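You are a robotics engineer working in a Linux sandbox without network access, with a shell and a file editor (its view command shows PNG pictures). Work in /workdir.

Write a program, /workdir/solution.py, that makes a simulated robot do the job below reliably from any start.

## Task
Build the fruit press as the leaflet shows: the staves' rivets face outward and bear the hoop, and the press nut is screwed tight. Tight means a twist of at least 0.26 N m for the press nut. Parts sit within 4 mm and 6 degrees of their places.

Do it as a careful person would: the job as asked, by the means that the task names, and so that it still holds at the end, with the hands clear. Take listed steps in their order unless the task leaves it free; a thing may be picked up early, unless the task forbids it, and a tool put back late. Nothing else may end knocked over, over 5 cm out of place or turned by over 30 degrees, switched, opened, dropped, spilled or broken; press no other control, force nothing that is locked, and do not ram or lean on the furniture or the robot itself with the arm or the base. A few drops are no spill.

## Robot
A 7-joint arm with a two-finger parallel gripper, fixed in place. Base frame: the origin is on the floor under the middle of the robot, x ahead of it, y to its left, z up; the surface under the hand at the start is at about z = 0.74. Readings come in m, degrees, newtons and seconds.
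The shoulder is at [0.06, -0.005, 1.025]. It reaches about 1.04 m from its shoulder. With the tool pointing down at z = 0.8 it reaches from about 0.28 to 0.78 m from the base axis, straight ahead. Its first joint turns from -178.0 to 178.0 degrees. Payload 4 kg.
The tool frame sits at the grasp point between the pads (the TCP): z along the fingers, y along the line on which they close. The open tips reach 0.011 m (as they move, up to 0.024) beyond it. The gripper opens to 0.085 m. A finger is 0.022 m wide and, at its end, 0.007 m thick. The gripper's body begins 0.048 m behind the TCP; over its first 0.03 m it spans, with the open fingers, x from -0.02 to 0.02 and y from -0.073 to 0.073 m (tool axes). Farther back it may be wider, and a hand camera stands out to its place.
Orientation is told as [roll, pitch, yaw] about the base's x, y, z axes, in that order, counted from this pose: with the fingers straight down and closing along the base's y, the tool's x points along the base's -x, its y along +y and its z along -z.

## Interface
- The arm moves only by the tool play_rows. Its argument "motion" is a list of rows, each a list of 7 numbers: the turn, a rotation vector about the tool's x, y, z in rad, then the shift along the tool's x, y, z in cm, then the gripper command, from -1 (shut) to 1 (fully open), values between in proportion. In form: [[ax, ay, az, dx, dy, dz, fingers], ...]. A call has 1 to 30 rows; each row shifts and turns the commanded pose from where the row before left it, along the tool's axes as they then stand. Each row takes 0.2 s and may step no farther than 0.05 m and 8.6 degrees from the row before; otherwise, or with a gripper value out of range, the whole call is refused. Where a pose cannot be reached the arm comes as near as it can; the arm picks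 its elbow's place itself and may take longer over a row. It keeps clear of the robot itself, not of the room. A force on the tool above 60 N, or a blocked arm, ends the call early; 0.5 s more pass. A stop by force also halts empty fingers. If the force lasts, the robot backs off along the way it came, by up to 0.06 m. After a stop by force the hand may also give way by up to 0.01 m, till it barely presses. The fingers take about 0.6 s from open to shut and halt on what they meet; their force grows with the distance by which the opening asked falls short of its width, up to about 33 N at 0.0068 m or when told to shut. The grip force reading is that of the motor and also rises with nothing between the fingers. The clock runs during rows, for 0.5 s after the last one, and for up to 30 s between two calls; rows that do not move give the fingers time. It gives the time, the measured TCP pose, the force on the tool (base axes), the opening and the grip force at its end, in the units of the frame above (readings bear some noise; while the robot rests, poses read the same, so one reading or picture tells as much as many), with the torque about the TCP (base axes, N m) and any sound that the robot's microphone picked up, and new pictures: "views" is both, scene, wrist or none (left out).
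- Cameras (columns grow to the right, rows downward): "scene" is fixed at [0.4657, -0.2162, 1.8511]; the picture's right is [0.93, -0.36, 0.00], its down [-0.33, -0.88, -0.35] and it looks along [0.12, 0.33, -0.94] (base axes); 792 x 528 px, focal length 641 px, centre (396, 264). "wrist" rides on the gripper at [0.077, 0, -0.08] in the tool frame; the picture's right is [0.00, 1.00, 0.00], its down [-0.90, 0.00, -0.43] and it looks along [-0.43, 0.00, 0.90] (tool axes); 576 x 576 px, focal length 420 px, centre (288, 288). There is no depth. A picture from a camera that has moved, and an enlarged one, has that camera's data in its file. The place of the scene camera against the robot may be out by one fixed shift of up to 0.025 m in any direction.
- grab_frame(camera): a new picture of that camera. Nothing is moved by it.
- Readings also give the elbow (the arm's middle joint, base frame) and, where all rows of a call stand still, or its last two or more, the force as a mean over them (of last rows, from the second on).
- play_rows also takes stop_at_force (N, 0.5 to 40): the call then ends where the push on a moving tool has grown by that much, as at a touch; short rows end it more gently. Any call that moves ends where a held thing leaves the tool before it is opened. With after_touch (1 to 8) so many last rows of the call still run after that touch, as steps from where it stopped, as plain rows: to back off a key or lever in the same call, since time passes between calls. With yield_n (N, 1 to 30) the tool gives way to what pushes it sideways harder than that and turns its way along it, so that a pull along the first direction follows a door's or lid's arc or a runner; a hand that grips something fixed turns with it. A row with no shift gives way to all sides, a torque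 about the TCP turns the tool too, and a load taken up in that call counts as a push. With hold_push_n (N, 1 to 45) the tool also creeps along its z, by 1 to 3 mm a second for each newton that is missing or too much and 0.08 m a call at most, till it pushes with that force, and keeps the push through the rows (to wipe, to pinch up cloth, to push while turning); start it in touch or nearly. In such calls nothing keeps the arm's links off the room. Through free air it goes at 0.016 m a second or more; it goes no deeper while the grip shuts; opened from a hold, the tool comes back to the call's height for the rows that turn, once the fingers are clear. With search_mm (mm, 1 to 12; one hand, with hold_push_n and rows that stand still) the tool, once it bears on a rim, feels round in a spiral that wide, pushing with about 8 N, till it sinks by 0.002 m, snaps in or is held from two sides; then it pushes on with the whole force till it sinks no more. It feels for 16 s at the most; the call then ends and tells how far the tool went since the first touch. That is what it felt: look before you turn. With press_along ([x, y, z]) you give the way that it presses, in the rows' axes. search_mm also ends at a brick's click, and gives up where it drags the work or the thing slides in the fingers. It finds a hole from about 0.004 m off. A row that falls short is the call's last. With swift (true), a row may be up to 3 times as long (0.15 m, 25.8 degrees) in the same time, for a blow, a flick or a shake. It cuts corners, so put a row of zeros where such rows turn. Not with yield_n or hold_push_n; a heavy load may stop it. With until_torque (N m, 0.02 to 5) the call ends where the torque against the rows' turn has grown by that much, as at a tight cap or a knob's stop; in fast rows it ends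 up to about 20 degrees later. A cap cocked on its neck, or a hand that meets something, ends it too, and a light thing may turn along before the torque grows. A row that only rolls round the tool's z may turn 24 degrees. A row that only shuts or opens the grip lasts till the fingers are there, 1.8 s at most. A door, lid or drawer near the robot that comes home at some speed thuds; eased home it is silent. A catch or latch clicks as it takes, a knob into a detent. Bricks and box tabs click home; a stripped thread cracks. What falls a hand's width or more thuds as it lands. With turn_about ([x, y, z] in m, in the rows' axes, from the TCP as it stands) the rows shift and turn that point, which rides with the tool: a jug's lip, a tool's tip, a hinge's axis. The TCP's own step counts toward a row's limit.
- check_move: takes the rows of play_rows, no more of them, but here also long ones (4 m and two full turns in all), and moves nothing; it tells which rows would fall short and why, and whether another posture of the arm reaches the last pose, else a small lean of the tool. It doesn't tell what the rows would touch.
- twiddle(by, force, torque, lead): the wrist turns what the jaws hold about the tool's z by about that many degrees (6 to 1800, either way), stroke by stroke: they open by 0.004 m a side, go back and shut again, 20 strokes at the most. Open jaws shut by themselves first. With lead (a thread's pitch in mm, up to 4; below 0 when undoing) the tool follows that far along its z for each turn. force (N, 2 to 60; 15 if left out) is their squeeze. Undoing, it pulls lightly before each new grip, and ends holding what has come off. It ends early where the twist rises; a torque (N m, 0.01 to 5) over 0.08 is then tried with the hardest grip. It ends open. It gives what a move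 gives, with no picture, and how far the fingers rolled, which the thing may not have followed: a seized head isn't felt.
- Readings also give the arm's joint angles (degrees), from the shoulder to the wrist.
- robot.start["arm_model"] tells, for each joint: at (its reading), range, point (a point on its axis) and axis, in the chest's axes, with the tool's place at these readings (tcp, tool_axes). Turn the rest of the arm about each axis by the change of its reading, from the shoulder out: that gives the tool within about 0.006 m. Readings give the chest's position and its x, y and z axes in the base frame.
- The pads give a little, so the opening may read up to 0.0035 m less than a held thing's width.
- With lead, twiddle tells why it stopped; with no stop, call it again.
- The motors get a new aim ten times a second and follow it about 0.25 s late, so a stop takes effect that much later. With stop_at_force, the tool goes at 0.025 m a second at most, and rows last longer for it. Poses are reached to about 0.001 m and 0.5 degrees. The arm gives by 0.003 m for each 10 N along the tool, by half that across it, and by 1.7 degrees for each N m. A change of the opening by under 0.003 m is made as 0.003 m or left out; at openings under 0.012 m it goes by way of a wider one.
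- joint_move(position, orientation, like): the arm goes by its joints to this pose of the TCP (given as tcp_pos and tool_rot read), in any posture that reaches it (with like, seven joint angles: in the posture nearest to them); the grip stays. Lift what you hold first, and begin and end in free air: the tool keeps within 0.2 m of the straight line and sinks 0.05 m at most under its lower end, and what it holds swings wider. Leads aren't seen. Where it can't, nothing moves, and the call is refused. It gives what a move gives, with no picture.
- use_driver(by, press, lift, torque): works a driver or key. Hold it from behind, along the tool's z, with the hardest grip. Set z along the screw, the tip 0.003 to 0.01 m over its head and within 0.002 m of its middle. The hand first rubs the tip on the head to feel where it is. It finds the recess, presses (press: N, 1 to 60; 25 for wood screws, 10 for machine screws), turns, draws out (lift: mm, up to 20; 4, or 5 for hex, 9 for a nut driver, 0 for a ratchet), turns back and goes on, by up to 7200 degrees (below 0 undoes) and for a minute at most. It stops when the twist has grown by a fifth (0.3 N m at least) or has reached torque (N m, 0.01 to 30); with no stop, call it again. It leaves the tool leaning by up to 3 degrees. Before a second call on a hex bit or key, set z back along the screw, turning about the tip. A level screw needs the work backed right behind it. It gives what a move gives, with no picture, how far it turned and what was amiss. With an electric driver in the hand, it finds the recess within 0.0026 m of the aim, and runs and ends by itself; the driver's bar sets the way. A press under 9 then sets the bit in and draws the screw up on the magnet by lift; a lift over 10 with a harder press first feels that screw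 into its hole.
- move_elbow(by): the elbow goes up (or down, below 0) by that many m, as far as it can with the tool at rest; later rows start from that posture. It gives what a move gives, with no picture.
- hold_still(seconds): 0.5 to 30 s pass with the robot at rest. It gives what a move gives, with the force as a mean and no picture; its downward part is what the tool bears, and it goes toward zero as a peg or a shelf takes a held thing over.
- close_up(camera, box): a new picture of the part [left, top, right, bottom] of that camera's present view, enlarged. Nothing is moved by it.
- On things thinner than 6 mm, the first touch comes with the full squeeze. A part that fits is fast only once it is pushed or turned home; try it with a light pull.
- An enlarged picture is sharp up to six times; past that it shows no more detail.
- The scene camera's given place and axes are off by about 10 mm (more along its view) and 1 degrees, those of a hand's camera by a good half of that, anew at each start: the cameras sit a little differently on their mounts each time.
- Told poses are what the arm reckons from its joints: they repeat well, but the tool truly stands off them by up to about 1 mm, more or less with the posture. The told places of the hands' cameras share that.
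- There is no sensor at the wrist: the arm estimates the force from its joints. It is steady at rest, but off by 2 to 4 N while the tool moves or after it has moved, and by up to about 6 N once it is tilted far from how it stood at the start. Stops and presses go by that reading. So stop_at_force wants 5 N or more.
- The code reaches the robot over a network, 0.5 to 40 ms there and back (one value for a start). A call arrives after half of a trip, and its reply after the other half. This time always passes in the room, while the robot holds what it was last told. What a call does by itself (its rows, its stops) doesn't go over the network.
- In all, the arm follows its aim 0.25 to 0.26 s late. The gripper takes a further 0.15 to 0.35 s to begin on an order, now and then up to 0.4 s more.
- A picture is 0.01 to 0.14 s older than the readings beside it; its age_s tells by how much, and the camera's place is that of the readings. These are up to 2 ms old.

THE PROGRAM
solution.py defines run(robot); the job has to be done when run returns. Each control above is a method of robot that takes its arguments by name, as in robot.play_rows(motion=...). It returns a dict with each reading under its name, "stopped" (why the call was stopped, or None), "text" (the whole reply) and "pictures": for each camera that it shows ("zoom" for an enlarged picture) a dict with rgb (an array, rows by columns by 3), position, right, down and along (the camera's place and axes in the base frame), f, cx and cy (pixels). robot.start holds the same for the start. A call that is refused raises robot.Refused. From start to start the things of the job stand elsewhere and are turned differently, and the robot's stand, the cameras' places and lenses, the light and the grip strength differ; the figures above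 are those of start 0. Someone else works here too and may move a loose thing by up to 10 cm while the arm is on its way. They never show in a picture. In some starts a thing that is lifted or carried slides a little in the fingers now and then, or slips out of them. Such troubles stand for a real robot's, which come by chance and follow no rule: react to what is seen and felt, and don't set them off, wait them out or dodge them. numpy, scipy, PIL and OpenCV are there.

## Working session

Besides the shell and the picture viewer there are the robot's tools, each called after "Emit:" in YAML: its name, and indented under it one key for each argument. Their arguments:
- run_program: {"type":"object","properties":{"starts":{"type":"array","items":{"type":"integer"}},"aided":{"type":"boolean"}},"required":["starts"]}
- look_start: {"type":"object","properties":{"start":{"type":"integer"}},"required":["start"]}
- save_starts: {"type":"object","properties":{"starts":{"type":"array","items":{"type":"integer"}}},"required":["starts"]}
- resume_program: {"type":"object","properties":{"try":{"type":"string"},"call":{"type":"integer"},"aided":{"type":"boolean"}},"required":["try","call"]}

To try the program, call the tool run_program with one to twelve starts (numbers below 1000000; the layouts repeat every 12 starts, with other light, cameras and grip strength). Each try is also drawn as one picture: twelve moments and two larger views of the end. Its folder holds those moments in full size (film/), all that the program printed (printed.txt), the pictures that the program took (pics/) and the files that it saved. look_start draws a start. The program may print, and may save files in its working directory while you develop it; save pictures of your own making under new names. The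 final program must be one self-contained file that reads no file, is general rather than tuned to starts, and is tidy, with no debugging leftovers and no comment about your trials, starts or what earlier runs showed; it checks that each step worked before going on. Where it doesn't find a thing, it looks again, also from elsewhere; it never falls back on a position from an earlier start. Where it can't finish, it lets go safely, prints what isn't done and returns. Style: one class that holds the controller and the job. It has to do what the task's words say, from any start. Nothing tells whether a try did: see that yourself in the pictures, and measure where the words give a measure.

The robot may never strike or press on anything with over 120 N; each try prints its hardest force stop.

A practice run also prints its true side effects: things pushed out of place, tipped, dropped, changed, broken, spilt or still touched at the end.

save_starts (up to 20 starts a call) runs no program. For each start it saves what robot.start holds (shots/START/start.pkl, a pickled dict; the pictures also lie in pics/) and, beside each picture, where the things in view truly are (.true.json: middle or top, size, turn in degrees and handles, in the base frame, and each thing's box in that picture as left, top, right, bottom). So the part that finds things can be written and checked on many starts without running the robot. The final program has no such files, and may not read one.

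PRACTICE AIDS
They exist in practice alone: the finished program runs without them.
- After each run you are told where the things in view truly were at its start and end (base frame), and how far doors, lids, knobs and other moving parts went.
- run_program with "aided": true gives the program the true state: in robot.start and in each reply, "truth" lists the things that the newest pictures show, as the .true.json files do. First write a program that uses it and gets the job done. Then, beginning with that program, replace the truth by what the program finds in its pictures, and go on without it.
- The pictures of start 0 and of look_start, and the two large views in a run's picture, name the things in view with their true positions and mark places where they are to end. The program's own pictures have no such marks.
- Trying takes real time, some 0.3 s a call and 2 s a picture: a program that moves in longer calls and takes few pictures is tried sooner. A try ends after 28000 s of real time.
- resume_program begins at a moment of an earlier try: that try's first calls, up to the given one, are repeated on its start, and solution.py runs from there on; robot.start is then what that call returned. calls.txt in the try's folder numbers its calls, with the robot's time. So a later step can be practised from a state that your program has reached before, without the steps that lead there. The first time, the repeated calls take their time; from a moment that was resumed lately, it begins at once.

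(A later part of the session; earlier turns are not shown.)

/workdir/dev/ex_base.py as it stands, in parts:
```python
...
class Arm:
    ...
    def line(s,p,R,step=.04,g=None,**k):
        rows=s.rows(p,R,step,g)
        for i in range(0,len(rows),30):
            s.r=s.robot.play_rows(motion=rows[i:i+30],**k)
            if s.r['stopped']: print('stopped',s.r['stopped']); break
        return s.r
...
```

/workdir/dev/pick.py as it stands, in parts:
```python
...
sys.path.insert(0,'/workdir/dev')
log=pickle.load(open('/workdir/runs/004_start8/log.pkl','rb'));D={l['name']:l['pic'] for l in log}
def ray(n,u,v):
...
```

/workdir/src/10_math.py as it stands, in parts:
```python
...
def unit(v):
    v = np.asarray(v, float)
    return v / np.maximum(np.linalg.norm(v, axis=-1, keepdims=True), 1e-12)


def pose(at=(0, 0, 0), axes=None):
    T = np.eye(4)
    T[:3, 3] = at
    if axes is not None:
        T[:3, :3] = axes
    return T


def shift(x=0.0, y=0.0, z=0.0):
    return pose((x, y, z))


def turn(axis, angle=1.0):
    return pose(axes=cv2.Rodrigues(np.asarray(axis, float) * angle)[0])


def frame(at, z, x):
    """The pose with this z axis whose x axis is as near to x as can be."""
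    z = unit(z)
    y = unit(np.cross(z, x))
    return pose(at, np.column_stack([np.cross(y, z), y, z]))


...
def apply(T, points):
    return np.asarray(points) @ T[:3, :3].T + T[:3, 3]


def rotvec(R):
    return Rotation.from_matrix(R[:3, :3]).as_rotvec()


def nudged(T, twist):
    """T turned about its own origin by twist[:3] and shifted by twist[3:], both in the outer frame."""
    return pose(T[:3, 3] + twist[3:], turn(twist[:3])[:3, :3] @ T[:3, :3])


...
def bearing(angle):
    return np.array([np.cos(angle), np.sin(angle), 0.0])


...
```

```bash
cd /workdir; cat > src/20_shapes.py <<'E'

# ---------------------------------------------------------------- shapes (given in mm, kept in m)
# A shape has: wire, samples along its edges (point, tangent, the normals of both faces, rounding radius);
# rods and balls, whose outlines depend on the viewpoint; boxes and drums, the solids that hide things;
# and cloud, points on its skin that the hand has to keep away from.

def shape(wire=(), rods=(), balls=(), boxes=(), drums=(), cloud=()):
    return Record(wire=np.reshape(wire, (-1, 13)), rods=np.reshape(rods, (-1, 7)), balls=np.reshape(balls, (-1, 4)),
                  boxes=np.reshape(boxes, (-1, 15)), drums=np.reshape(drums, (-1, 8)), cloud=np.reshape(cloud, (-1, 3)))


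def join(*shapes):
    return shape(**{key: np.concatenate([getattr(s, key) for s in shapes]) for key in vars(shapes[0])})


def only(s, *keys):
    return shape(**{key: getattr(s, key) for key in keys})


def placed(s, T):
    out = shape(**{key: value.copy() for key, value in vars(s).items()})
    layout = {'wire': ([0], [3, 6, 9]), 'rods': ([0, 3], []), 'balls': ([0], []), 'boxes': ([0], [3, 6, 9]),
              'drums': ([0], [3]), 'cloud': ([0], [])}
    for key, (points, directions) in layout.items():
        table = getattr(out, key)
        for i in points + directions:
            table[:, i:i + 3] = table[:, i:i + 3] @ T[:3, :3].T + (T[:3, 3] if i in points else 0)
    return out


def spread(low, high, step):
    return np.linspace(low, high, int(np.ceil((high - low) / step)) + 1)


def edge(a, b, n1, n2, rounding=0.0, step=5.0):
    a, b, n1, n2 = np.array(a, float), np.array(b, float), unit(n1), unit(n2)
    count = max(2, int(round(np.linalg.norm(b - a) / step)))
    points = a + np.outer((np.arange(count) + 0.8) / (count + 0.6), b - a) - rounding * (n1 + n2) / (1 + n1 @ n2)
    return shape(wire=np.c_[points * MM, np.tile(np.r_[unit(b - a), n1, n2, rounding * MM], (count, 1))])


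def rim(radius, z, up=1, out=1, step=5.0, at=(0, 0)):
    """A circular edge between a level face (looking up or down) and a wall (looking out or in)."""
    count = max(12, int(round(2 * np.pi * radius / step / 4)) * 4)
    angles = (np.arange(count) + 0.5) * 2 * np.pi / count
    radial = np.c_[np.cos(angles), np.sin(angles), np.zeros(count)]
    return shape(wire=np.c_[(radial * radius + (*at, z)) * MM, np.cross(Z, radial), np.tile(Z * up, (count, 1)),
                            radial * out, np.zeros(count)])


def border(corners, z, out=1, rounding=0.0, step=5.0):
    """The edges of a level polygon (counter-clockwise) whose walls look out or in."""
    points = [np.r_[c, z] for c in corners]
    return join(*[edge(a, b, Z, out * np.cross(b - a, Z), rounding, step) for a, b in zip(points, points[1:] + points[:1])])


def rectangle(x, y, width, depth):
    return [(x + i * width / 2, y + j * depth / 2) for i, j in ((-1, -1), (1, -1), (1, 1), (-1, 1))]


def cuboid(xs, ys, zs, rounding=0.0, step=5.0):
    low, high = np.array([xs, ys, zs], float).T
    middle, half, axes, edges = (low + high) / 2, (high - low) / 2, np.eye(3), []
    for k, i, j in itertools.product(range(3), (-1, 1), (-1, 1)):
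        n1, n2 = i * axes[(k + 1) % 3], j * axes[(k + 2) % 3]
        centre = middle + (n1 + n2) * half
        edges.append(edge(centre - axes[k] * half, centre + axes[k] * half, n1, n2, rounding, step))
    grid = np.stack(np.meshgrid(*[spread(a, b, 5.0) for a, b in zip(low, high)]), -1).reshape(-1, 3)
    skin = grid[(np.abs(grid - middle) > half - 1e-6).any(1)]
    return join(*edges, shape(boxes=np.r_[middle * MM, axes.ravel(), (half - rounding / 2) * MM], cloud=skin * MM))


def cylinder(radius, z0, z1, step=5.0, at=(0, 0)):
    skin = [(at[0] + r * np.cos(a), at[1] + r * np.sin(a), z)
            for r, z in [(radius, z) for z in spread(z0, z1, 5.0)] + [(r, z) for r in spread(0, radius, 6.0)[:-1] for z in (z0, z1)]
            for a in spread(0, 2 * np.pi, min(0.8, 5.0 / max(r, 1)))[1:]]
    body = shape(rods=np.array([*at, z0, *at, z1, radius]) * MM, cloud=np.array(skin) * MM,
                 drums=[at[0] * MM, at[1] * MM, (z0 + z1) / 2 * MM, *Z, (z1 - z0) / 2 * MM, radius * MM])
    return join(body, rim(radius, z1, 1, 1, step, at), rim(radius, z0, -1, 1, step, at))


def bore(radius, z0, z1, step=3.0, at=(0, 0)):
    return join(rim(radius, z1, 1, -1, step, at), rim(radius, z0, -1, -1, step, at))


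def ring_of(s, count):
    return join(*[placed(s, turn(Z, 2 * np.pi * k / count)) for k in range(count)])


def wall(inner, outer, z0, z1, count):
    """The solids and skin of a thin round wall."""
    half = np.tan(np.pi / count) * inner
    return ring_of(only(cuboid((-half, half), (inner + 0.3, outer - 0.6), (z0, z1)), 'boxes', 'cloud'), count)

E
cat > src/30_vision.py <<'E'

# ---------------------------------------------------------------- pictures

def make_view(picture, eye, hand=None):
    """A picture with its camera's pose; hand holds the solids that ride along in front of the camera."""
    light = np.log(picture['rgb'].astype(np.float32) + 20.0)
    return Record(rgb=picture['rgb'], light=cv2.GaussianBlur(light, (0, 0), 0.7), f=picture['f'], eye=eye,
                  centre=np.array([picture['cx'], picture['cy']]) - 0.5, size=np.array(picture['rgb'].shape[1::-1]),
                  hand=hand or shape(), maps={})


def project(view, points):
    local = (np.asarray(points) - view.eye[:3, 3]) @ view.eye[:3, :3]
    depth = np.maximum(local[..., 2], 1e-3)
    return local[..., :2] / depth[..., None] * view.f + view.centre, depth


def rays(view, pixels):
    flat = (np.asarray(pixels, float) - view.centre) / view.f
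    return unit(np.concatenate([flat, np.ones(flat.shape[:-1] + (1,))], -1)) @ view.eye[:3, :3].T


def on_level(view, pixels, z):
    d = rays(view, pixels)
    return view.eye[:3, 3] + d * ((z - view.eye[2, 3]) / np.minimum(d[..., 2], -1e-3))[..., None]


def within(view, pixels, margin=2):
    return ((pixels >= margin) & (pixels <= view.size - 1 - margin)).all(-1)


def sample(image, pixels):
    flat = np.asarray(pixels, np.float32).reshape(-1, 2)
    grid = np.pad(flat, ((0, -len(flat) % 256 or 256), (0, 0))).reshape(-1, 256, 2)
    values = cv2.remap(image, grid, None, cv2.INTER_LINEAR, borderMode=cv2.BORDER_REPLICATE)
    return values.reshape((-1,) + image.shape[2:])[:len(flat)].reshape(np.shape(pixels)[:-1] + image.shape[2:])


def hidden(points, eye, solids, skin=0.5 * MM):
    """Which points have one of the solids, less its outer skin, between them and the eye."""
    out = np.zeros(len(points), bool)
    if not len(points):
        return out
    d = points - eye
    axis = unit(d.mean(0))
    cone, depth = np.arccos(np.clip(unit(d) @ axis, -1, 1)).max(), np.linalg.norm(d, axis=1).max()

    def in_line(centres, radii):
        far = np.linalg.norm(centres - eye, axis=1)
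        off = np.arccos(np.clip((centres - eye) @ axis / far, -1, 1))
        return (far - radii < depth) & ((far < radii) | (off < cone + np.arcsin(np.minimum(radii / far, 1))))

    boxes = solids.boxes[in_line(solids.boxes[:, :3], np.linalg.norm(solids.boxes[:, 12:], axis=1))]
    if len(boxes):
        axes, half = boxes[:, 3:12].reshape(-1, 3, 3), boxes[:, 12:, None] - skin
        start = axes @ (eye - boxes[:, :3])[:, :, None]
        along = axes @ d.T + 1e-12
        a, b = (-half - start) / along, (half - start) / along
        out |= (np.maximum(np.minimum(a, b).max(1), 0) < np.minimum(np.maximum(a, b).min(1), 1)).any(0)
    for drum in solids.drums[in_line(solids.drums[:, :3], np.linalg.norm(solids.drums[:, 6:], axis=1))]:
        start, z, half, radius = eye - drum[:3], drum[3:6], drum[6] - skin, drum[7] - skin
        sz, dz = start @ z, d @ z + 1e-12
        a, b, c = dot(d, d) - dz * dz + 1e-12, d @ start - sz * dz, start @ start - sz * sz - radius * radius
        root = np.sqrt(np.maximum(b * b - a * c, 0))
        t0, t1 = (-half - sz) / dz, (half - sz) / dz
        out |= np.maximum(np.maximum((-b - root) / a, np.minimum(t0, t1)), 0) < np.minimum(np.minimum((-b + root) / a, np.maximum(t0, t1)), 1)
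    return out


def outline(s, eye):
    """The edge points of a shape that face the eye, their tangents, and the way to an edge's brighter side if known."""
    p, t, n1, n2, rounding = s.wire[:, :3], s.wire[:, 3:6], s.wire[:, 6:9], s.wire[:, 9:12], s.wire[:, 12:]
    look = unit(eye - p)
    f1, f2 = dot(look, n1), dot(look, n2)
    crease = np.minimum(f1, f2) > 0.08
    side = unit(np.cross(t, look))
    side *= np.sign(dot(side, n1 + n2))[:, None]
    bulge = np.where(crease[:, None], unit(n1 + n2), side)
    higher = (n1[:, 2] - n2[:, 2]) * crease
    brighter = (n1 - n2) * (np.sign(higher) * (np.abs(higher) > 0.5))[:, None]
    keep = np.maximum(f1, f2) > 0.12
    points, tangents = [(p + rounding * bulge)[keep]], [t[keep]]
    for rod in s.rods:
        length = np.linalg.norm(rod[3:6] - rod[:3])
        axis, count = (rod[3:6] - rod[:3]) / length, max(2, int(length / (5 * MM)))
        off = eye - rod[:3] - axis * ((eye - rod[:3]) @ axis)
        if np.linalg.norm(off) > max(1.2 * rod[6], 0.2 * np.linalg.norm(eye - rod[:3])):
            near = rod[6] / np.linalg.norm(off)
            for sign in (-1, 1):
                out = unit(off) * near + sign * np.cross(axis, unit(off)) * np.sqrt(1 - near * near)
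                points.append(rod[:3] + rod[6] * out + np.outer((np.arange(count) + 0.5) / count * length, axis))
                tangents.append(np.tile(axis, (count, 1)))
    for ball in s.balls:
        axes = frame(ball[:3], eye - ball[:3], (0.3, 0.5, 0.01))[:3, :3]
        radial = np.array([axes @ bearing(a) for a in np.arange(12) * np.pi / 6])
        points.append(ball[:3] + ball[3] * radial)
        tangents.append(np.cross(axes[:, 2], radial))
    points, tangents = np.concatenate(points), np.concatenate(tangents)
    return points, tangents, np.pad(brighter[keep], ((0, len(points) - keep.sum()), (0, 0)))


def trace(s, view, blockers=None):
    """Where the visible edges of a placed shape lie in a view."""
    eye = view.eye[:3, 3]
    points, tangents, brighter = outline(s, eye)
    pixels, depth = project(view, points)
    keep = within(view, pixels, 4) & (depth > 0.03)
    keep[keep] = ~hidden(points[keep], eye, s)
    keep[keep] = ~hidden(points[keep], eye, view.hand, -2 * MM)
    if blockers is not None:
        keep[keep] = ~hidden(points[keep], eye, blockers)
    points, pixels, depth = points[keep], pixels[keep], depth[keep]
    along = unit(project(view, points + tangents[keep] * 1e-4)[0] - pixels)
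    across = np.c_[-along[:, 1], along[:, 0]]
    sign = np.sign(np.round(dot(project(view, points + brighter[keep] * 1e-3)[0] - pixels, across), 6))
    return Record(points=points, pixels=pixels, along=along, across=across, sign=sign, scale=view.f / depth)


def edge_profiles(view, t, offsets):
    """Edge strength (0 to 1) across each traced point, at offsets given in pixels."""
    span = np.clip(0.8 * MM * t.scale, 1.0, 3.0)[:, None]
    steps = np.r_[offsets[0] - 1, offsets, offsets[-1] + 1]
    centre = t.pixels[:, None] + t.across[:, None] * steps[None, :, None]
    strips = sample(view.light, np.stack([centre + (t.along * span * k)[:, None] for k in (-2, -1, 0, 1, 2)]))
    slopes = strips[:, :, 2:] - strips[:, :, :-2]
    slope = slopes.mean(0)
    grey = slope.mean(-1)
    size = np.sqrt(grey ** 2 + 4 * slope.var(-1)) - 0.5 * slopes.mean(-1).std(0)
    size = np.maximum(size, 0) * np.where(grey * t.sign[:, None] < 0, 0.4, 1.0)
    return size / (size + 0.06)


def nearest_edges(view, t, reach):
    """For each traced point: how far across it (m) the likeliest edge lies, and how clear that edge is."""
    width = max(2.5, reach * np.median(t.scale))
    offsets = np.arange(-int(width) - 2, int(width) + 3, dtype=float)
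    strength = edge_profiles(view, t, offsets)
    middle = strength[:, 1:-1]
    peaks = middle * (middle >= strength[:, :-2]) * (middle > strength[:, 2:])
    best = np.argmax(peaks * np.exp(-0.5 * (offsets[1:-1] / width) ** 2), 1)
    rows = np.arange(len(best))
    left, top, right = (strength[rows, best + k] / (1 - strength[rows, best + k]) for k in range(3))
    fine = np.clip(0.5 * (right - left) / np.maximum(2 * top - left - right, 1e-6), -0.5, 0.5)
    return (offsets[best + 1] + fine) / t.scale, peaks[rows, best]


def edge_pulls(s, view, reach, blockers=None):
    """Traced points, the world directions in which their edges were found, the distances and the edges' clearness."""
    t = trace(s, view, blockers)
    if len(t.points) < 3:
        return np.zeros((0, 3)), np.zeros((0, 3)), np.zeros(0), np.zeros(0)
    distance, clear = nearest_edges(view, t, reach)
    flat = (t.pixels - view.centre) / view.f
    return t.points, np.c_[t.across, -dot(t.across, flat)] @ view.eye[:3, :3].T, distance, clear


def robust_solve(J, misses, weights, stiffness, target, scale):
    """Least squares with a pull of each unknown toward its target; misses beyond the scale count less and less."""
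    x = np.zeros(J.shape[1])
    for width in (2 * scale, scale, scale, scale):
        w = weights / (1 + ((misses - J @ x) / width) ** 2) ** 2 / scale ** 2
        x = np.linalg.solve((J.T * w) @ J + np.diag(stiffness), J.T @ (w * misses) + stiffness * target)
    return x


def fit(s, T, views, reaches=(3, 2, 1.2, 0.8), blockers=None, give=(0.3, 0.3, 0.3, 0.02, 0.02, 0.02), slack=0.3 * MM):
    """Moves a shape from the pose T till its edges lie on those of the views.

    reaches: how far (mm) each round looks for edges; give: how freely it turns about and shifts along x, y, z;
    slack: how far each camera's place may be out. Returns the pose and the share of the edges that were found."""
    start, found = T, 0.0
    s = only(s, 'wire', 'rods', 'balls', 'boxes', 'drums')
    for reach in reaches:
        here = placed(s, T)
        pulls = [p for p in (edge_pulls(here, view, reach * MM, blockers) for view in views) if len(p[0])]
        if not pulls:
            return T, 0.0
        points, ways, misses, clear = (np.concatenate(column) for column in zip(*pulls))
        owner = np.repeat(np.arange(len(pulls)), [len(p[0]) for p in pulls])
        shifts = np.zeros((len(points), len(pulls), 3))
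        shifts[np.arange(len(points)), owner] = ways
        J = np.c_[np.cross(points - T[:3, 3], ways), ways, shifts.reshape(len(points), -1)]
        back = np.r_[rotvec(start[:3, :3] @ T[:3, :3].T), start[:3, 3] - T[:3, 3], np.zeros(3 * len(pulls))]
        stiffness = np.r_[give, [slack] * 3 * len(pulls)] ** -2.0
        x = robust_solve(J, misses, clear ** 2, stiffness, back, 0.5 * reach * MM)
        T = nudged(T, x[:6])
        found = np.mean(np.minimum(clear / 0.5, 1) * np.exp(-0.5 * ((misses - J @ x) / (0.6 * MM)) ** 2))
    return T, found

E
cat > dev/lib.py <<'E'
import glob,pickle,sys,time
def load(upto='99'):
    g=sys._getframe(1).f_globals
    for f in sorted(glob.glob('/workdir/src/*.py')):
        if f.split('/')[-1][:2]<=upto: exec(compile(open(f).read(),f,'exec'),g)
def mont(ims,out,cols=3,scale=1.):
    sys.path.insert(0,'/workdir'); import mont as m; m.mont(ims,out,cols,scale)
E
cat > dev/geo.py <<'E'
from lib import *
load('30')
log=pickle.load(open('/workdir/runs/004_start8/log.pkl','rb'))
a=rad(25.6); HE0=pose((.0768,0,-.0798),np.array([[0,1,0],[-np.cos(a),0,-np.sin(a)],[-np.sin(a),0,np.cos(a)]]).T)@turn(X,rad(.14))
hand=join(cuboid((-13,13),(41,75),(-60,13)),cuboid((-13,13),(-75,-41),(-60,13)),cuboid((-25,25),(-75,75),(-90,-45)))
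V={}
for l in log:
    p=l['pic'];C=np.c_[p['right'],p['down'],p['along']];C=Rotation.from_matrix(C).as_matrix()
    tool=pose(l['read']['tcp_pos'],C@HE0[:3,:3].T)
    v=make_view(p,tool@HE0,placed(hand,tool));v.tool=tool;V[l['name']]=v
def sethe(H):
    for v in V.values(): v.eye=v.tool@H
def draw(s,v,im=None,k=2,col=(0,255,0),blockers=None):
    if im is None: im=cv2.resize(v.rgb,None,fx=k,fy=k,interpolation=cv2.INTER_CUBIC)
    t=trace(s,v,blockers)
    for p,a in zip(t.pixels,t.along):
        q=(p+.5)*k-.5
        cv2.line(im,tuple(np.round((q-a*2)*16).astype(int)),tuple(np.round((q+a*2)*16).astype(int)),col,1,cv2.LINE_AA,4)
    return im
def shapefit(make,par,T,views,reaches=(3,2,1.2,.8,.6,.5),he=None,give=(.3,)*3+(.02,)*3,slack=.4*MM,fixed=()):
    par=dict(par);keys=[k for k in par if k not in fixed]
    for reach in reaches:
        s=placed(make(**par),T);ds=[placed(make(**{**par,k:par[k]+.01}),T) for k in keys]
        rows=[];M=[];W=[]
        for i,v in enumerate(views):
            pts,ways,miss,clear=edge_pulls(s,v,reach*MM)
            if not len(pts): continue
            allp=outline(s,v.eye[:3,3])[0];idx=np.argmin(((pts[:,None]-allp[None])**2).sum(-1),1)
            Js=[]
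            for d in ds:
                q=outline(d,v.eye[:3,3])[0]
                if len(q)==len(allp): dd=(q-allp)[idx]
                else: dd=q[np.argmin(((pts[:,None]-q[None])**2).sum(-1),1)]-pts
                dd[np.linalg.norm(dd,axis=1)>5e-5]=0
                Js.append(dot(dd,ways)/.01)
            sh=np.zeros((len(pts),len(views),3));sh[:,i]=ways
            C=v.eye[:3,:3]
            Jh=-np.c_[np.cross(pts-v.eye[:3,3],ways)@C,ways@C]*(he is not None)
            rows.append(np.c_[np.cross(pts-T[:3,3],ways),ways,Jh,np.array(Js).reshape(len(keys),len(pts)).T,sh.reshape(len(pts),-1)]);M.append(miss);W.append(clear**2)
        J=np.concatenate(rows);M=np.concatenate(M);W=np.concatenate(W)
        st=np.r_[give,[.02]*3,[.01]*3,[3.]*len(keys),[slack]*3*len(views)]**-2.
        x=robust_solve(J,M,W,st,np.zeros(len(st)),.5*reach*MM)
        T=nudged(T,x[:6])
        if he is not None: he=he@pose(x[9:12],turn(x[6:9])[:3,:3]);sethe(he)
        for k,d in zip(keys,x[12:]): par[k]+=d
    print({k:round(float(v),2) for k,v in par.items()},'T',np.round(T[:3,3]*1000,1),np.round(Rotation.from_matrix(T[:3,:3]).as_euler('xyz',degrees=True),2),'med',round(np.median(abs(M-J@x))*1000,3),'slack',np.round(x[12+len(keys):].std()*1000,2))
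    return par,T,he
E
cat > dev/geo1.py <<'E'
from geo import *
def deca(ap): return [bearing(np.pi/2+np.pi/10+k*np.pi/5)[:2]*ap/np.cos(np.pi/10) for k in range(10)]
def base(ao,ai,sr,sw,st,po,pi,pz,rs,zt,rt):
    return join(border(deca(ao),0),border(deca(ai),0,-1),ring_of(border(rectangle(0,sr,sw,st),0,-1),10),rim(po,pz),rim(pi,pz,1,-1),only(cylinder(rs,-15,zt-8),'rods','drums'),rim(rt,zt))
par=dict(ao=67.5,ai=50,sr=58.5,sw=31,st=10.4,po=95,pi=92,pz=-3,rs=7,zt=145,rt=5)
T=pose((.519,.221,.81))@turn(Z,rad(-45))
views=[V[f'base{i}z'] for i in range(8)]
par,T,he=shapefit(base,par,T,views,(4,4,3,3,2,2,1.2,.8,.6,.5,.5),HE0)
d=inv(HE0)@he;print(np.round(d[:3,3]*1000,2),np.round(np.degrees(rotvec(d)),3))
pickle.dump(he,open('he8.pkl','wb'))
mont([draw(placed(base(**par),T),views[i],k=1.5) for i in (0,7)],'/workdir/tmp/m.png',2)
E
cd dev; time python3 geo1.py
```

```text
{'ao': 67.73, 'ai': 50.61, 'sr': 59.18, 'sw': 29.62, 'st': 9.49, 'po': 96.04, 'pi': 93.13, 'pz': -5.66, 'rs': 6.64, 'zt': 148.45, 'rt': 4.49} T [521.  223.1 808.7] [ -0.93   0.38 -45.72] med 0.194 slack 0.31
[ 0.89  6.77 -1.58] [ 0.837 -0.079  0.704]
real	0m3.517s
user	0m4.445s
sys	0m0.367s
```

View /workdir/tmp/m.png

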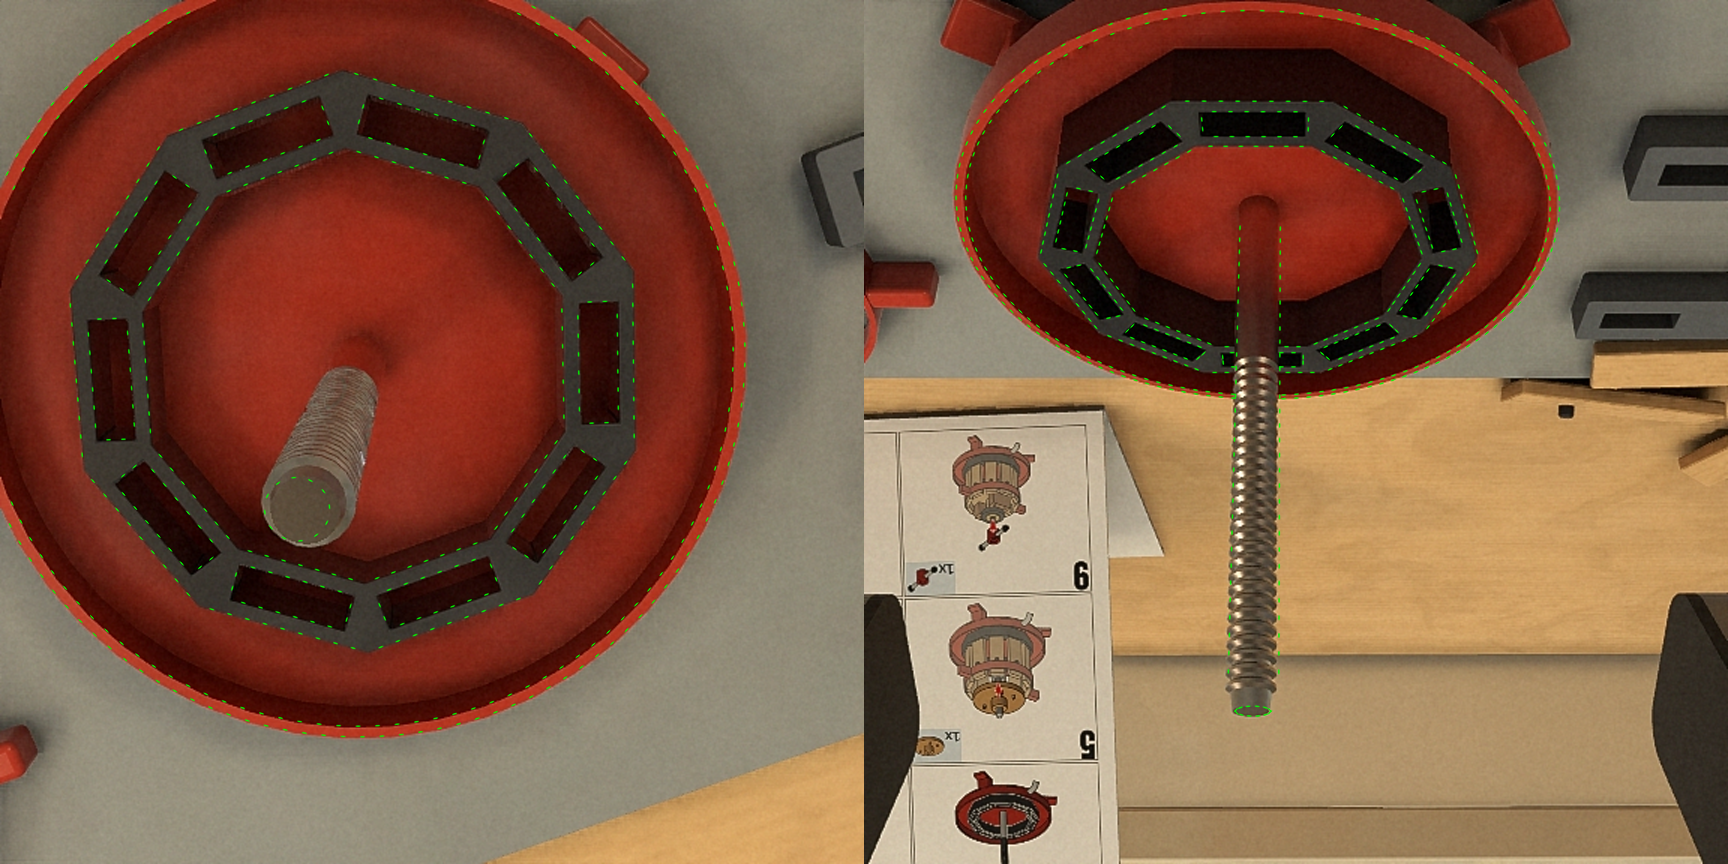

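```bash
cd /workdir/dev; cat > geo1.py <<'E'
from geo import *
def deca(ap): return [bearing(np.pi/2+np.pi/10+k*np.pi/5)[:2]*ap/np.cos(np.pi/10) for k in range(10)]
def base(ao,ai,sr,sw,st,po,pi,pz,rs,zt,rt):
    return join(border(deca(ao),0),border(deca(ai),0,-1),ring_of(border(rectangle(0,sr,sw,st),0,-1),10),rim(po,pz),rim(pi,pz,1,-1),only(cylinder(rs,-15,zt-8),'rods','drums'),rim(rt,zt))
par=dict(ao=67.7,ai=50.5,sr=59,sw=31,st=10.,po=96,pi=93,pz=-5,rs=7,zt=147,rt=5)
T=pose((.52,.222,.809))@turn(Z,rad(-45))
views=[V[f'base{i}z'] for i in range(8)]
he=HE0
if __name__=='__main__':
  for rep in range(3):
    par,T,he=shapefit(base,par,T,views,(6,5,4,4,3,3,2,2,1.5,1.2,.8),he,give=(1e-5,1e-5,.3,.02,.02,.02),fixed=par.keys() if rep==0 else ())
    d=inv(HE0)@he;print(np.round(d[:3,3]*1000,2),np.round(np.degrees(rotvec(d)),3))
  for v in views:
    Tv,q=fit(base(**par),T,[v],(3,2,1.2,.8,.6),slack=1e-6);print(np.round((Tv[:3,3]-T[:3,3])*1000,2),np.round(np.degrees(rotvec(Tv@inv(T))),2),round(q,2))
  pickle.dump(he,open('he8.pkl','wb'))
  mont([draw(placed(base(**par),T),views[i],k=1.5) for i in (0,7)],'/workdir/tmp/m.png',2)
E
time python3 geo1.py
```

```text
{'ao': 67.7, 'ai': 50.5, 'sr': 59.0, 'sw': 31.0, 'st': 10.0, 'po': 96.0, 'pi': 93.0, 'pz': -5.0, 'rs': 7.0, 'zt': 147.0, 'rt': 5.0} T [523.6 226.4 808.7] [ -0.     0.   -44.78] med 0.142 slack 0.38
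[ 0.1   3.24 -0.24] [-0.264  0.327 -0.053]
{'ao': 69.99, 'ai': 52.32, 'sr': 61.17, 'sw': 30.67, 'st': 9.84, 'po': 99.29, 'pi': 96.26, 'pz': -5.85, 'rs': 6.92, 'zt': 153.26, 'rt': 4.87} T [523.4 225.8 808.7] [ -0.     0.   -45.03] med 0.057 slack 0.16
[  0.42   4.33 -12.08] [-0.079  0.277  0.046]
{'ao': 69.99, 'ai': 52.32, 'sr': 61.17, 'sw': 30.67, 'st': 9.84, 'po': 99.29, 'pi': 96.26, 'pz': -5.85, 'rs': 6.92, 'zt': 153.26, 'rt': 4.87} T [523.4 225.8 808.7] [ -0.     0.   -45.03] med 0.057 slack 0.16
[  0.42   4.33 -12.08] [-0.079  0.277  0.045]
[-0.14 -0.27 -0.24] [-0.08  0.16  0.01] 0.99
[ 0.05  0.23 -0.16] [-0.02  0.03  0.01] 0.99
[0.1  0.09 0.05] [-0.09  0.02 -0.03] 0.99
[ 0.04 -0.05 -0.15] [-0.03  0.07 -0.01] 0.99
[-0.03  0.11  0.19] [-0.05  0.07  0.  ] 0.98
[ 0.16 -0.18  0.13] [-0.03  0.07 -0.02] 0.99
[-0.06  0.17  0.16] [-0.03  0.06 -0.  ] 0.99
[-0.07 -0.14  0.03] [-0.02  0.01  0.03] 0.97
real	0m7.202s
user	0m10.574s
sys	0m0.323s
```

```bash
cd /workdir/dev; cat > geo2.py <<'E'
from geo import *
sethe(pickle.load(open('he8.pkl','rb')))
B=pose((.5234,.2258,.8087))@turn(Z,rad(-45))
ims=[]
def go(make,par,T,names,show,**k):
    views=[V[n] for n in names]
    par,T,_=shapefit(make,par,T,views,(4,3,3,2),fixed=par.keys(),give=k.get('give',(.3,)*3+(.02,)*3),slack=.2*MM)
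    par,T,_=shapefit(make,par,T,views,(3,3,2,2,1.5,1.2,.8,.6,.6),slack=.2*MM,**k)
    print('   in base',np.round(apply(inv(B),T[:3,3])*1000,1))
    for n in show: ims.append(draw(placed(make(**par),T),V[n],k=1))
    return par,T
lev=(1e-5,1e-5,.3,.02,.02,.02)
def plate(r,t,hr,h,br,px,py,pr,ph):
    return join(cylinder(r,0,t),cylinder(hr,t,h,3),rim(br,h,1,-1,2),*[cylinder(pr,t,t+ph,2,(i*px,j*py)) for i in(-1,1) for j in(-1,1)])
go(plate,dict(r=54,t=10,hr=15,h=32,br=7.5,px=16,py=30,pr=3,ph=8),pose((.601,.035,.751))@turn(Z,rad(-45)),['plate0z','plate1z'],['plate0z','plate1z'],give=lev)
def hoop(ro,ri,h,l,w,z0,z1):
    return join(only(cylinder(ro,0,h),'wire','rods'),bore(ri,0,h,5),wall(ri,ro,0,h,24),ring_of(cuboid((ro-1,l),(-w,w),(z0,z1),1,3),2))
go(hoop,dict(ro=72,ri=69,h=18,l=98,w=6,z0=1,z1=17),pose((.745,.115,.751))@turn(Z,rad(-45)),['hoop1z','hoop2z','nut1z','washer1'],['hoop1z'],give=lev)
def block(l,w,h,hx,hr):
    return join(cuboid((-l,l),(-w,w),(-h,h),1,4),bore(hr,-h,h,2,(hx,0)),bore(hr,-h,h,2,(-hx,0)))
go(block,dict(l=27,w=11,h=18,hx=16,hr=3.5),pose((.415,.079,.765))@turn(Z,rad(175))@turn(Y,rad(float(sys.argv[1]))),['block0z','block1z','block2z'],['block0z'])
def tube(r,h,ri,rc): return join(cylinder(r,0,h,3),rim(ri,h,1,-1,2))
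go(tube,dict(r=13,h=85,ri=7.6,rc=9),pose((.284,.633,.74)),['tube1z','tube2z'],['tube2z'],give=lev)
def washer(r,ri,h): return join(cylinder(r,0,h,3),rim(ri,h,1,-1,2))
go(washer,dict(r=18,ri=7.5,h=3),B@shift(.38,-.06,.759-.8087),['washer1z','washer2z'],['washer2z'],give=lev,fixed=['h'])
mont(ims,'/workdir/tmp/m.png',3)
for n,px in (('nut1z',(393,264)),('nut1z',(460,121)),('nut1z',(340,337)),('nut1z',(194,311))):
    print([np.round(on_level(V[n],np.array(px),z),4) for z in (.762,.775,.79)])
E
python3 geo2.py 17
```

```text
{'r': 54.0, 't': 10.0, 'hr': 15.0, 'h': 32.0, 'br': 7.5, 'px': 16.0, 'py': 30.0, 'pr': 3.0, 'ph': 8.0} T [601.   34.7 751.7] [  0.    -0.   -42.04] med 0.482 slack 0.09
{'r': 53.58, 't': 11.82, 'hr': 15.84, 'h': 31.72, 'br': 7.51, 'px': 16.75, 'py': 30.84, 'pr': 2.88, 'ph': 6.79} T [600.8  34.7 751. ] [ -0.    0.  -41.6] med 0.04 slack 0.18
   in base [189.9 -80.4 -57.7]
{'ro': 72.0, 'ri': 69.0, 'h': 18.0, 'l': 98.0, 'w': 6.0, 'z0': 1.0, 'z1': 17.0} T [744.8 114.9 749.9] [ -0.     0.   -45.16] med 0.419 slack 0.22
{'ro': 71.84, 'ri': 68.32, 'h': 16.29, 'l': 97.02, 'w': 5.64, 'z0': 0.44, 'z1': 16.22} T [744.7 114.6 750.9] [  0.     0.   -45.05] med 0.247 slack 0.2
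   in base [235.1  77.8 -57.8]
{'l': 27.0, 'w': 11.0, 'h': 18.0, 'hx': 16.0, 'hr': 3.5} T [415.3  78.7 764.8] [-13.06  11.22 175.14] med 0.172 slack 0.03
{'l': 26.56, 'w': 11.06, 'h': 17.92, 'hx': 14.88, 'hr': 3.64} T [415.4  78.7 764.9] [-13.13  11.48 175.15] med 0.068 slack 0.05
   in base [  27.6 -180.4  -43.8]
{'r': 13.0, 'h': 85.0, 'ri': 7.6, 'rc': 9.0} T [284.2 632.8 739.2] [0. 0. 0.] med 0.284 slack 0.08
{'r': 12.95, 'h': 83.63, 'ri': 7.43, 'rc': 9.0} T [284.3 632.8 740.3] [ 0.  0. -0.] med 0.161 slack 0.14
   in base [-456.9  118.7  -68.4]
{'r': 18.0, 'ri': 7.5, 'h': 3.0} T [749.1 -87.5 756.4] [ -0.   0. -45.] med 0.718 slack 0.0
{'r': 17.03, 'ri': 7.06, 'h': 3.0} T [748.8 -87.3 756.4] [ -0.   0. -45.] med 0.26 slack 0.0
   in base [380.8 -62.  -52.3]
[array([ 0.6569, -0.0864,  0.762 ]), array([ 0.6521, -0.1007,  0.775 ]), array([ 0.6466, -0.1171,  0.79  ])]
[array([ 0.6141, -0.1367,  0.762 ]), array([ 0.6122, -0.1476,  0.775 ]), array([ 0.6101, -0.1601,  0.79  ])]
[array([ 0.6929, -0.0554,  0.762 ]), array([ 0.6857, -0.0717,  0.775 ]), array([ 0.6774, -0.0906,  0.79  ])]
[array([ 0.735 , -0.0978,  0.762 ]), array([ 0.7249, -0.1113,  0.775 ]), array([ 0.7133, -0.1268,  0.79  ])]
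```

View /workdir/tmp/m.png

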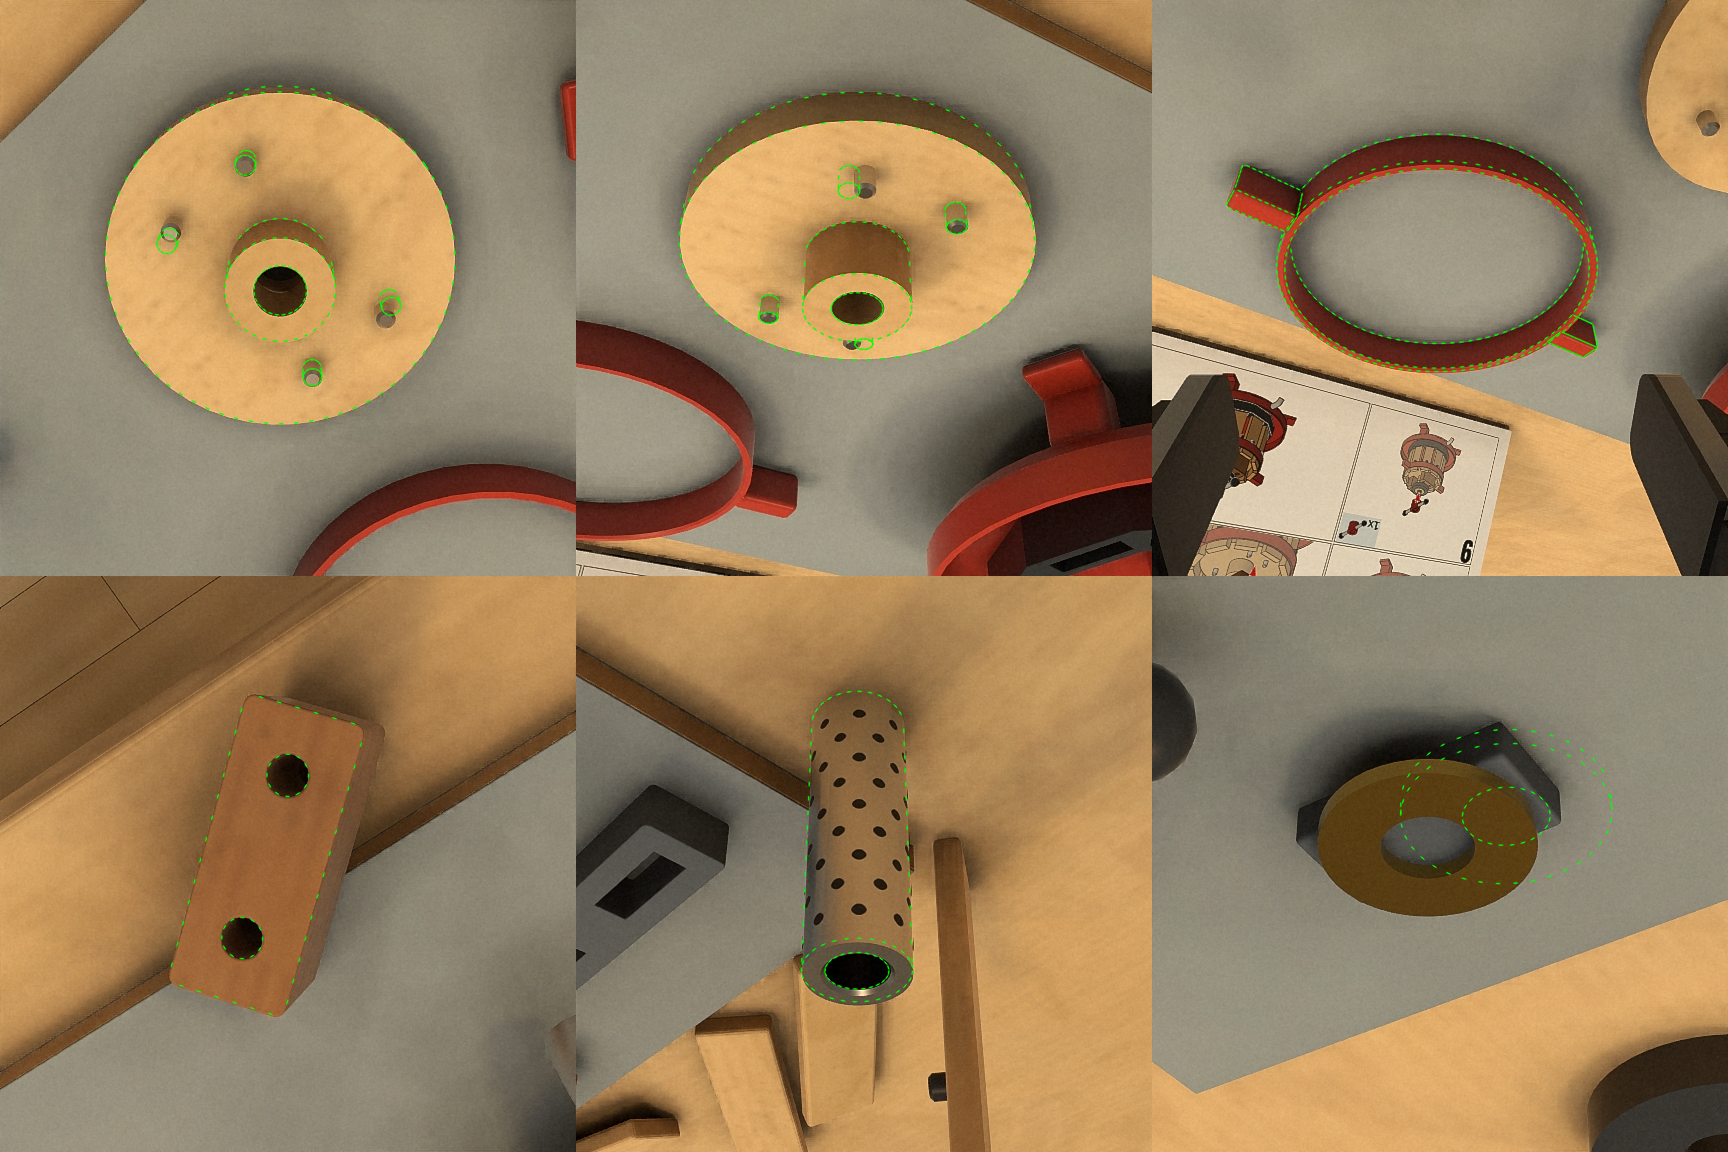

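```bash
cd /workdir/dev; python3 - <<'E'
import re
s=open('geo2.py').read()
head=s[:s.index('def plate')]
open('geo3.py','w').write(head+'''
def plate(r,t,hr,h,br,px,py,pr,ph):
    return join(cylinder(r,0,t),cylinder(hr,t,h,3),rim(br,h,1,-1,2),*[cylinder(pr,t,t+ph,2,(i*px,j*py)) for i in(-1,1) for j in(-1,1)])
go(plate,dict(r=54,t=12,hr=16,h=32,br=7.5,px=15,py=32,pr=3,ph=7),pose((.601,.035,.751))@turn(Z,rad(-45)),['plate0z','plate1z'],['plate1z'],give=lev)
def hoop(ro,ri,h,l,w,z0,z1):
    return join(only(cylinder(ro,0,h),'wire','rods'),bore(ri,0,h,5),wall(ri,ro,0,h,24),ring_of(cuboid((ro-1,l),(-w,w),(z0,z1),1,3),2))
par,T,_=shapefit(hoop,dict(ro=72,ri=68.5,h=18,l=98,w=6,z0=0,z1=18),pose((.7447,.1147,.751))@turn(Z,rad(-45)),[V[n] for n in ['hoop1z','hoop2z','nut1z','washer1']],(1.2,1.2,1,.8,.8,.6),give=lev);ims.append(draw(placed(hoop(**par),T),V['hoop2z'],k=1))
def washer(r,ri,h): return join(cylinder(r,0,h,3),rim(ri,h,1,-1,2))
go(washer,dict(r=18,ri=7.5,h=3),pose((.735,-.097,.759)),['washer1z','washer2z'],['washer2z'],give=lev,fixed=['h'])
def nut(r,h,ri,bz,br,bl,kr):
    return join(cylinder(r,0,h,3),rim(ri,h,1,-1,2),*[shape(rods=np.array([i*r,0,bz,i*(bl-kr),0,bz,br])*MM,balls=np.array([i*bl,0,bz,kr])*MM) for i in(-1,1)])
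def tri(*obs):
    A=0;b=0
    for n,px in obs:
        c=V[n].eye[:3,3];d=rays(V[n],np.array(px,float));M=np.eye(3)-np.outer(d,d);A=A+M;b=b+M@c
    return np.linalg.solve(A,b)
ims+=[V['nut0z'].rgb,V['nut2z'].rgb,V['stave_fl2z'].rgb]
mont(ims,'/workdir/tmp/m.png',3)
''')
E
python3 geo3.py
```

```text
{'r': 54.0, 't': 12.0, 'hr': 16.0, 'h': 32.0, 'br': 7.5, 'px': 15.0, 'py': 32.0, 'pr': 3.0, 'ph': 7.0} T [601.1  35.  750.1] [ -0.  -0. -45.] med 0.176 slack 0.19
{'r': 53.58, 't': 11.82, 'hr': 15.84, 'h': 31.71, 'br': 7.51, 'px': 14.93, 'py': 31.76, 'pr': 2.86, 'ph': 6.79} T [600.8  34.7 751. ] [ -0.    -0.   -44.96] med 0.036 slack 0.18
   in base [189.9 -80.4 -57.7]
{'ro': 71.57, 'ri': 68.9, 'h': 17.6, 'l': 96.97, 'w': 5.55, 'z0': 0.69, 'z1': 16.84} T [744.7 114.6 750.4] [ -0.     0.   -45.04] med 0.186 slack 0.27
{'r': 18.0, 'ri': 7.5, 'h': 3.0} T [737.4 -94.9 758.8] [-0. -0. -0.] med 0.146 slack 0.02
{'r': 17.82, 'ri': 7.68, 'h': 3.0} T [737.4 -94.9 758.8] [-0. -0. -0.] med 0.031 slack 0.05
   in base [378.1 -75.4 -49.9]
```

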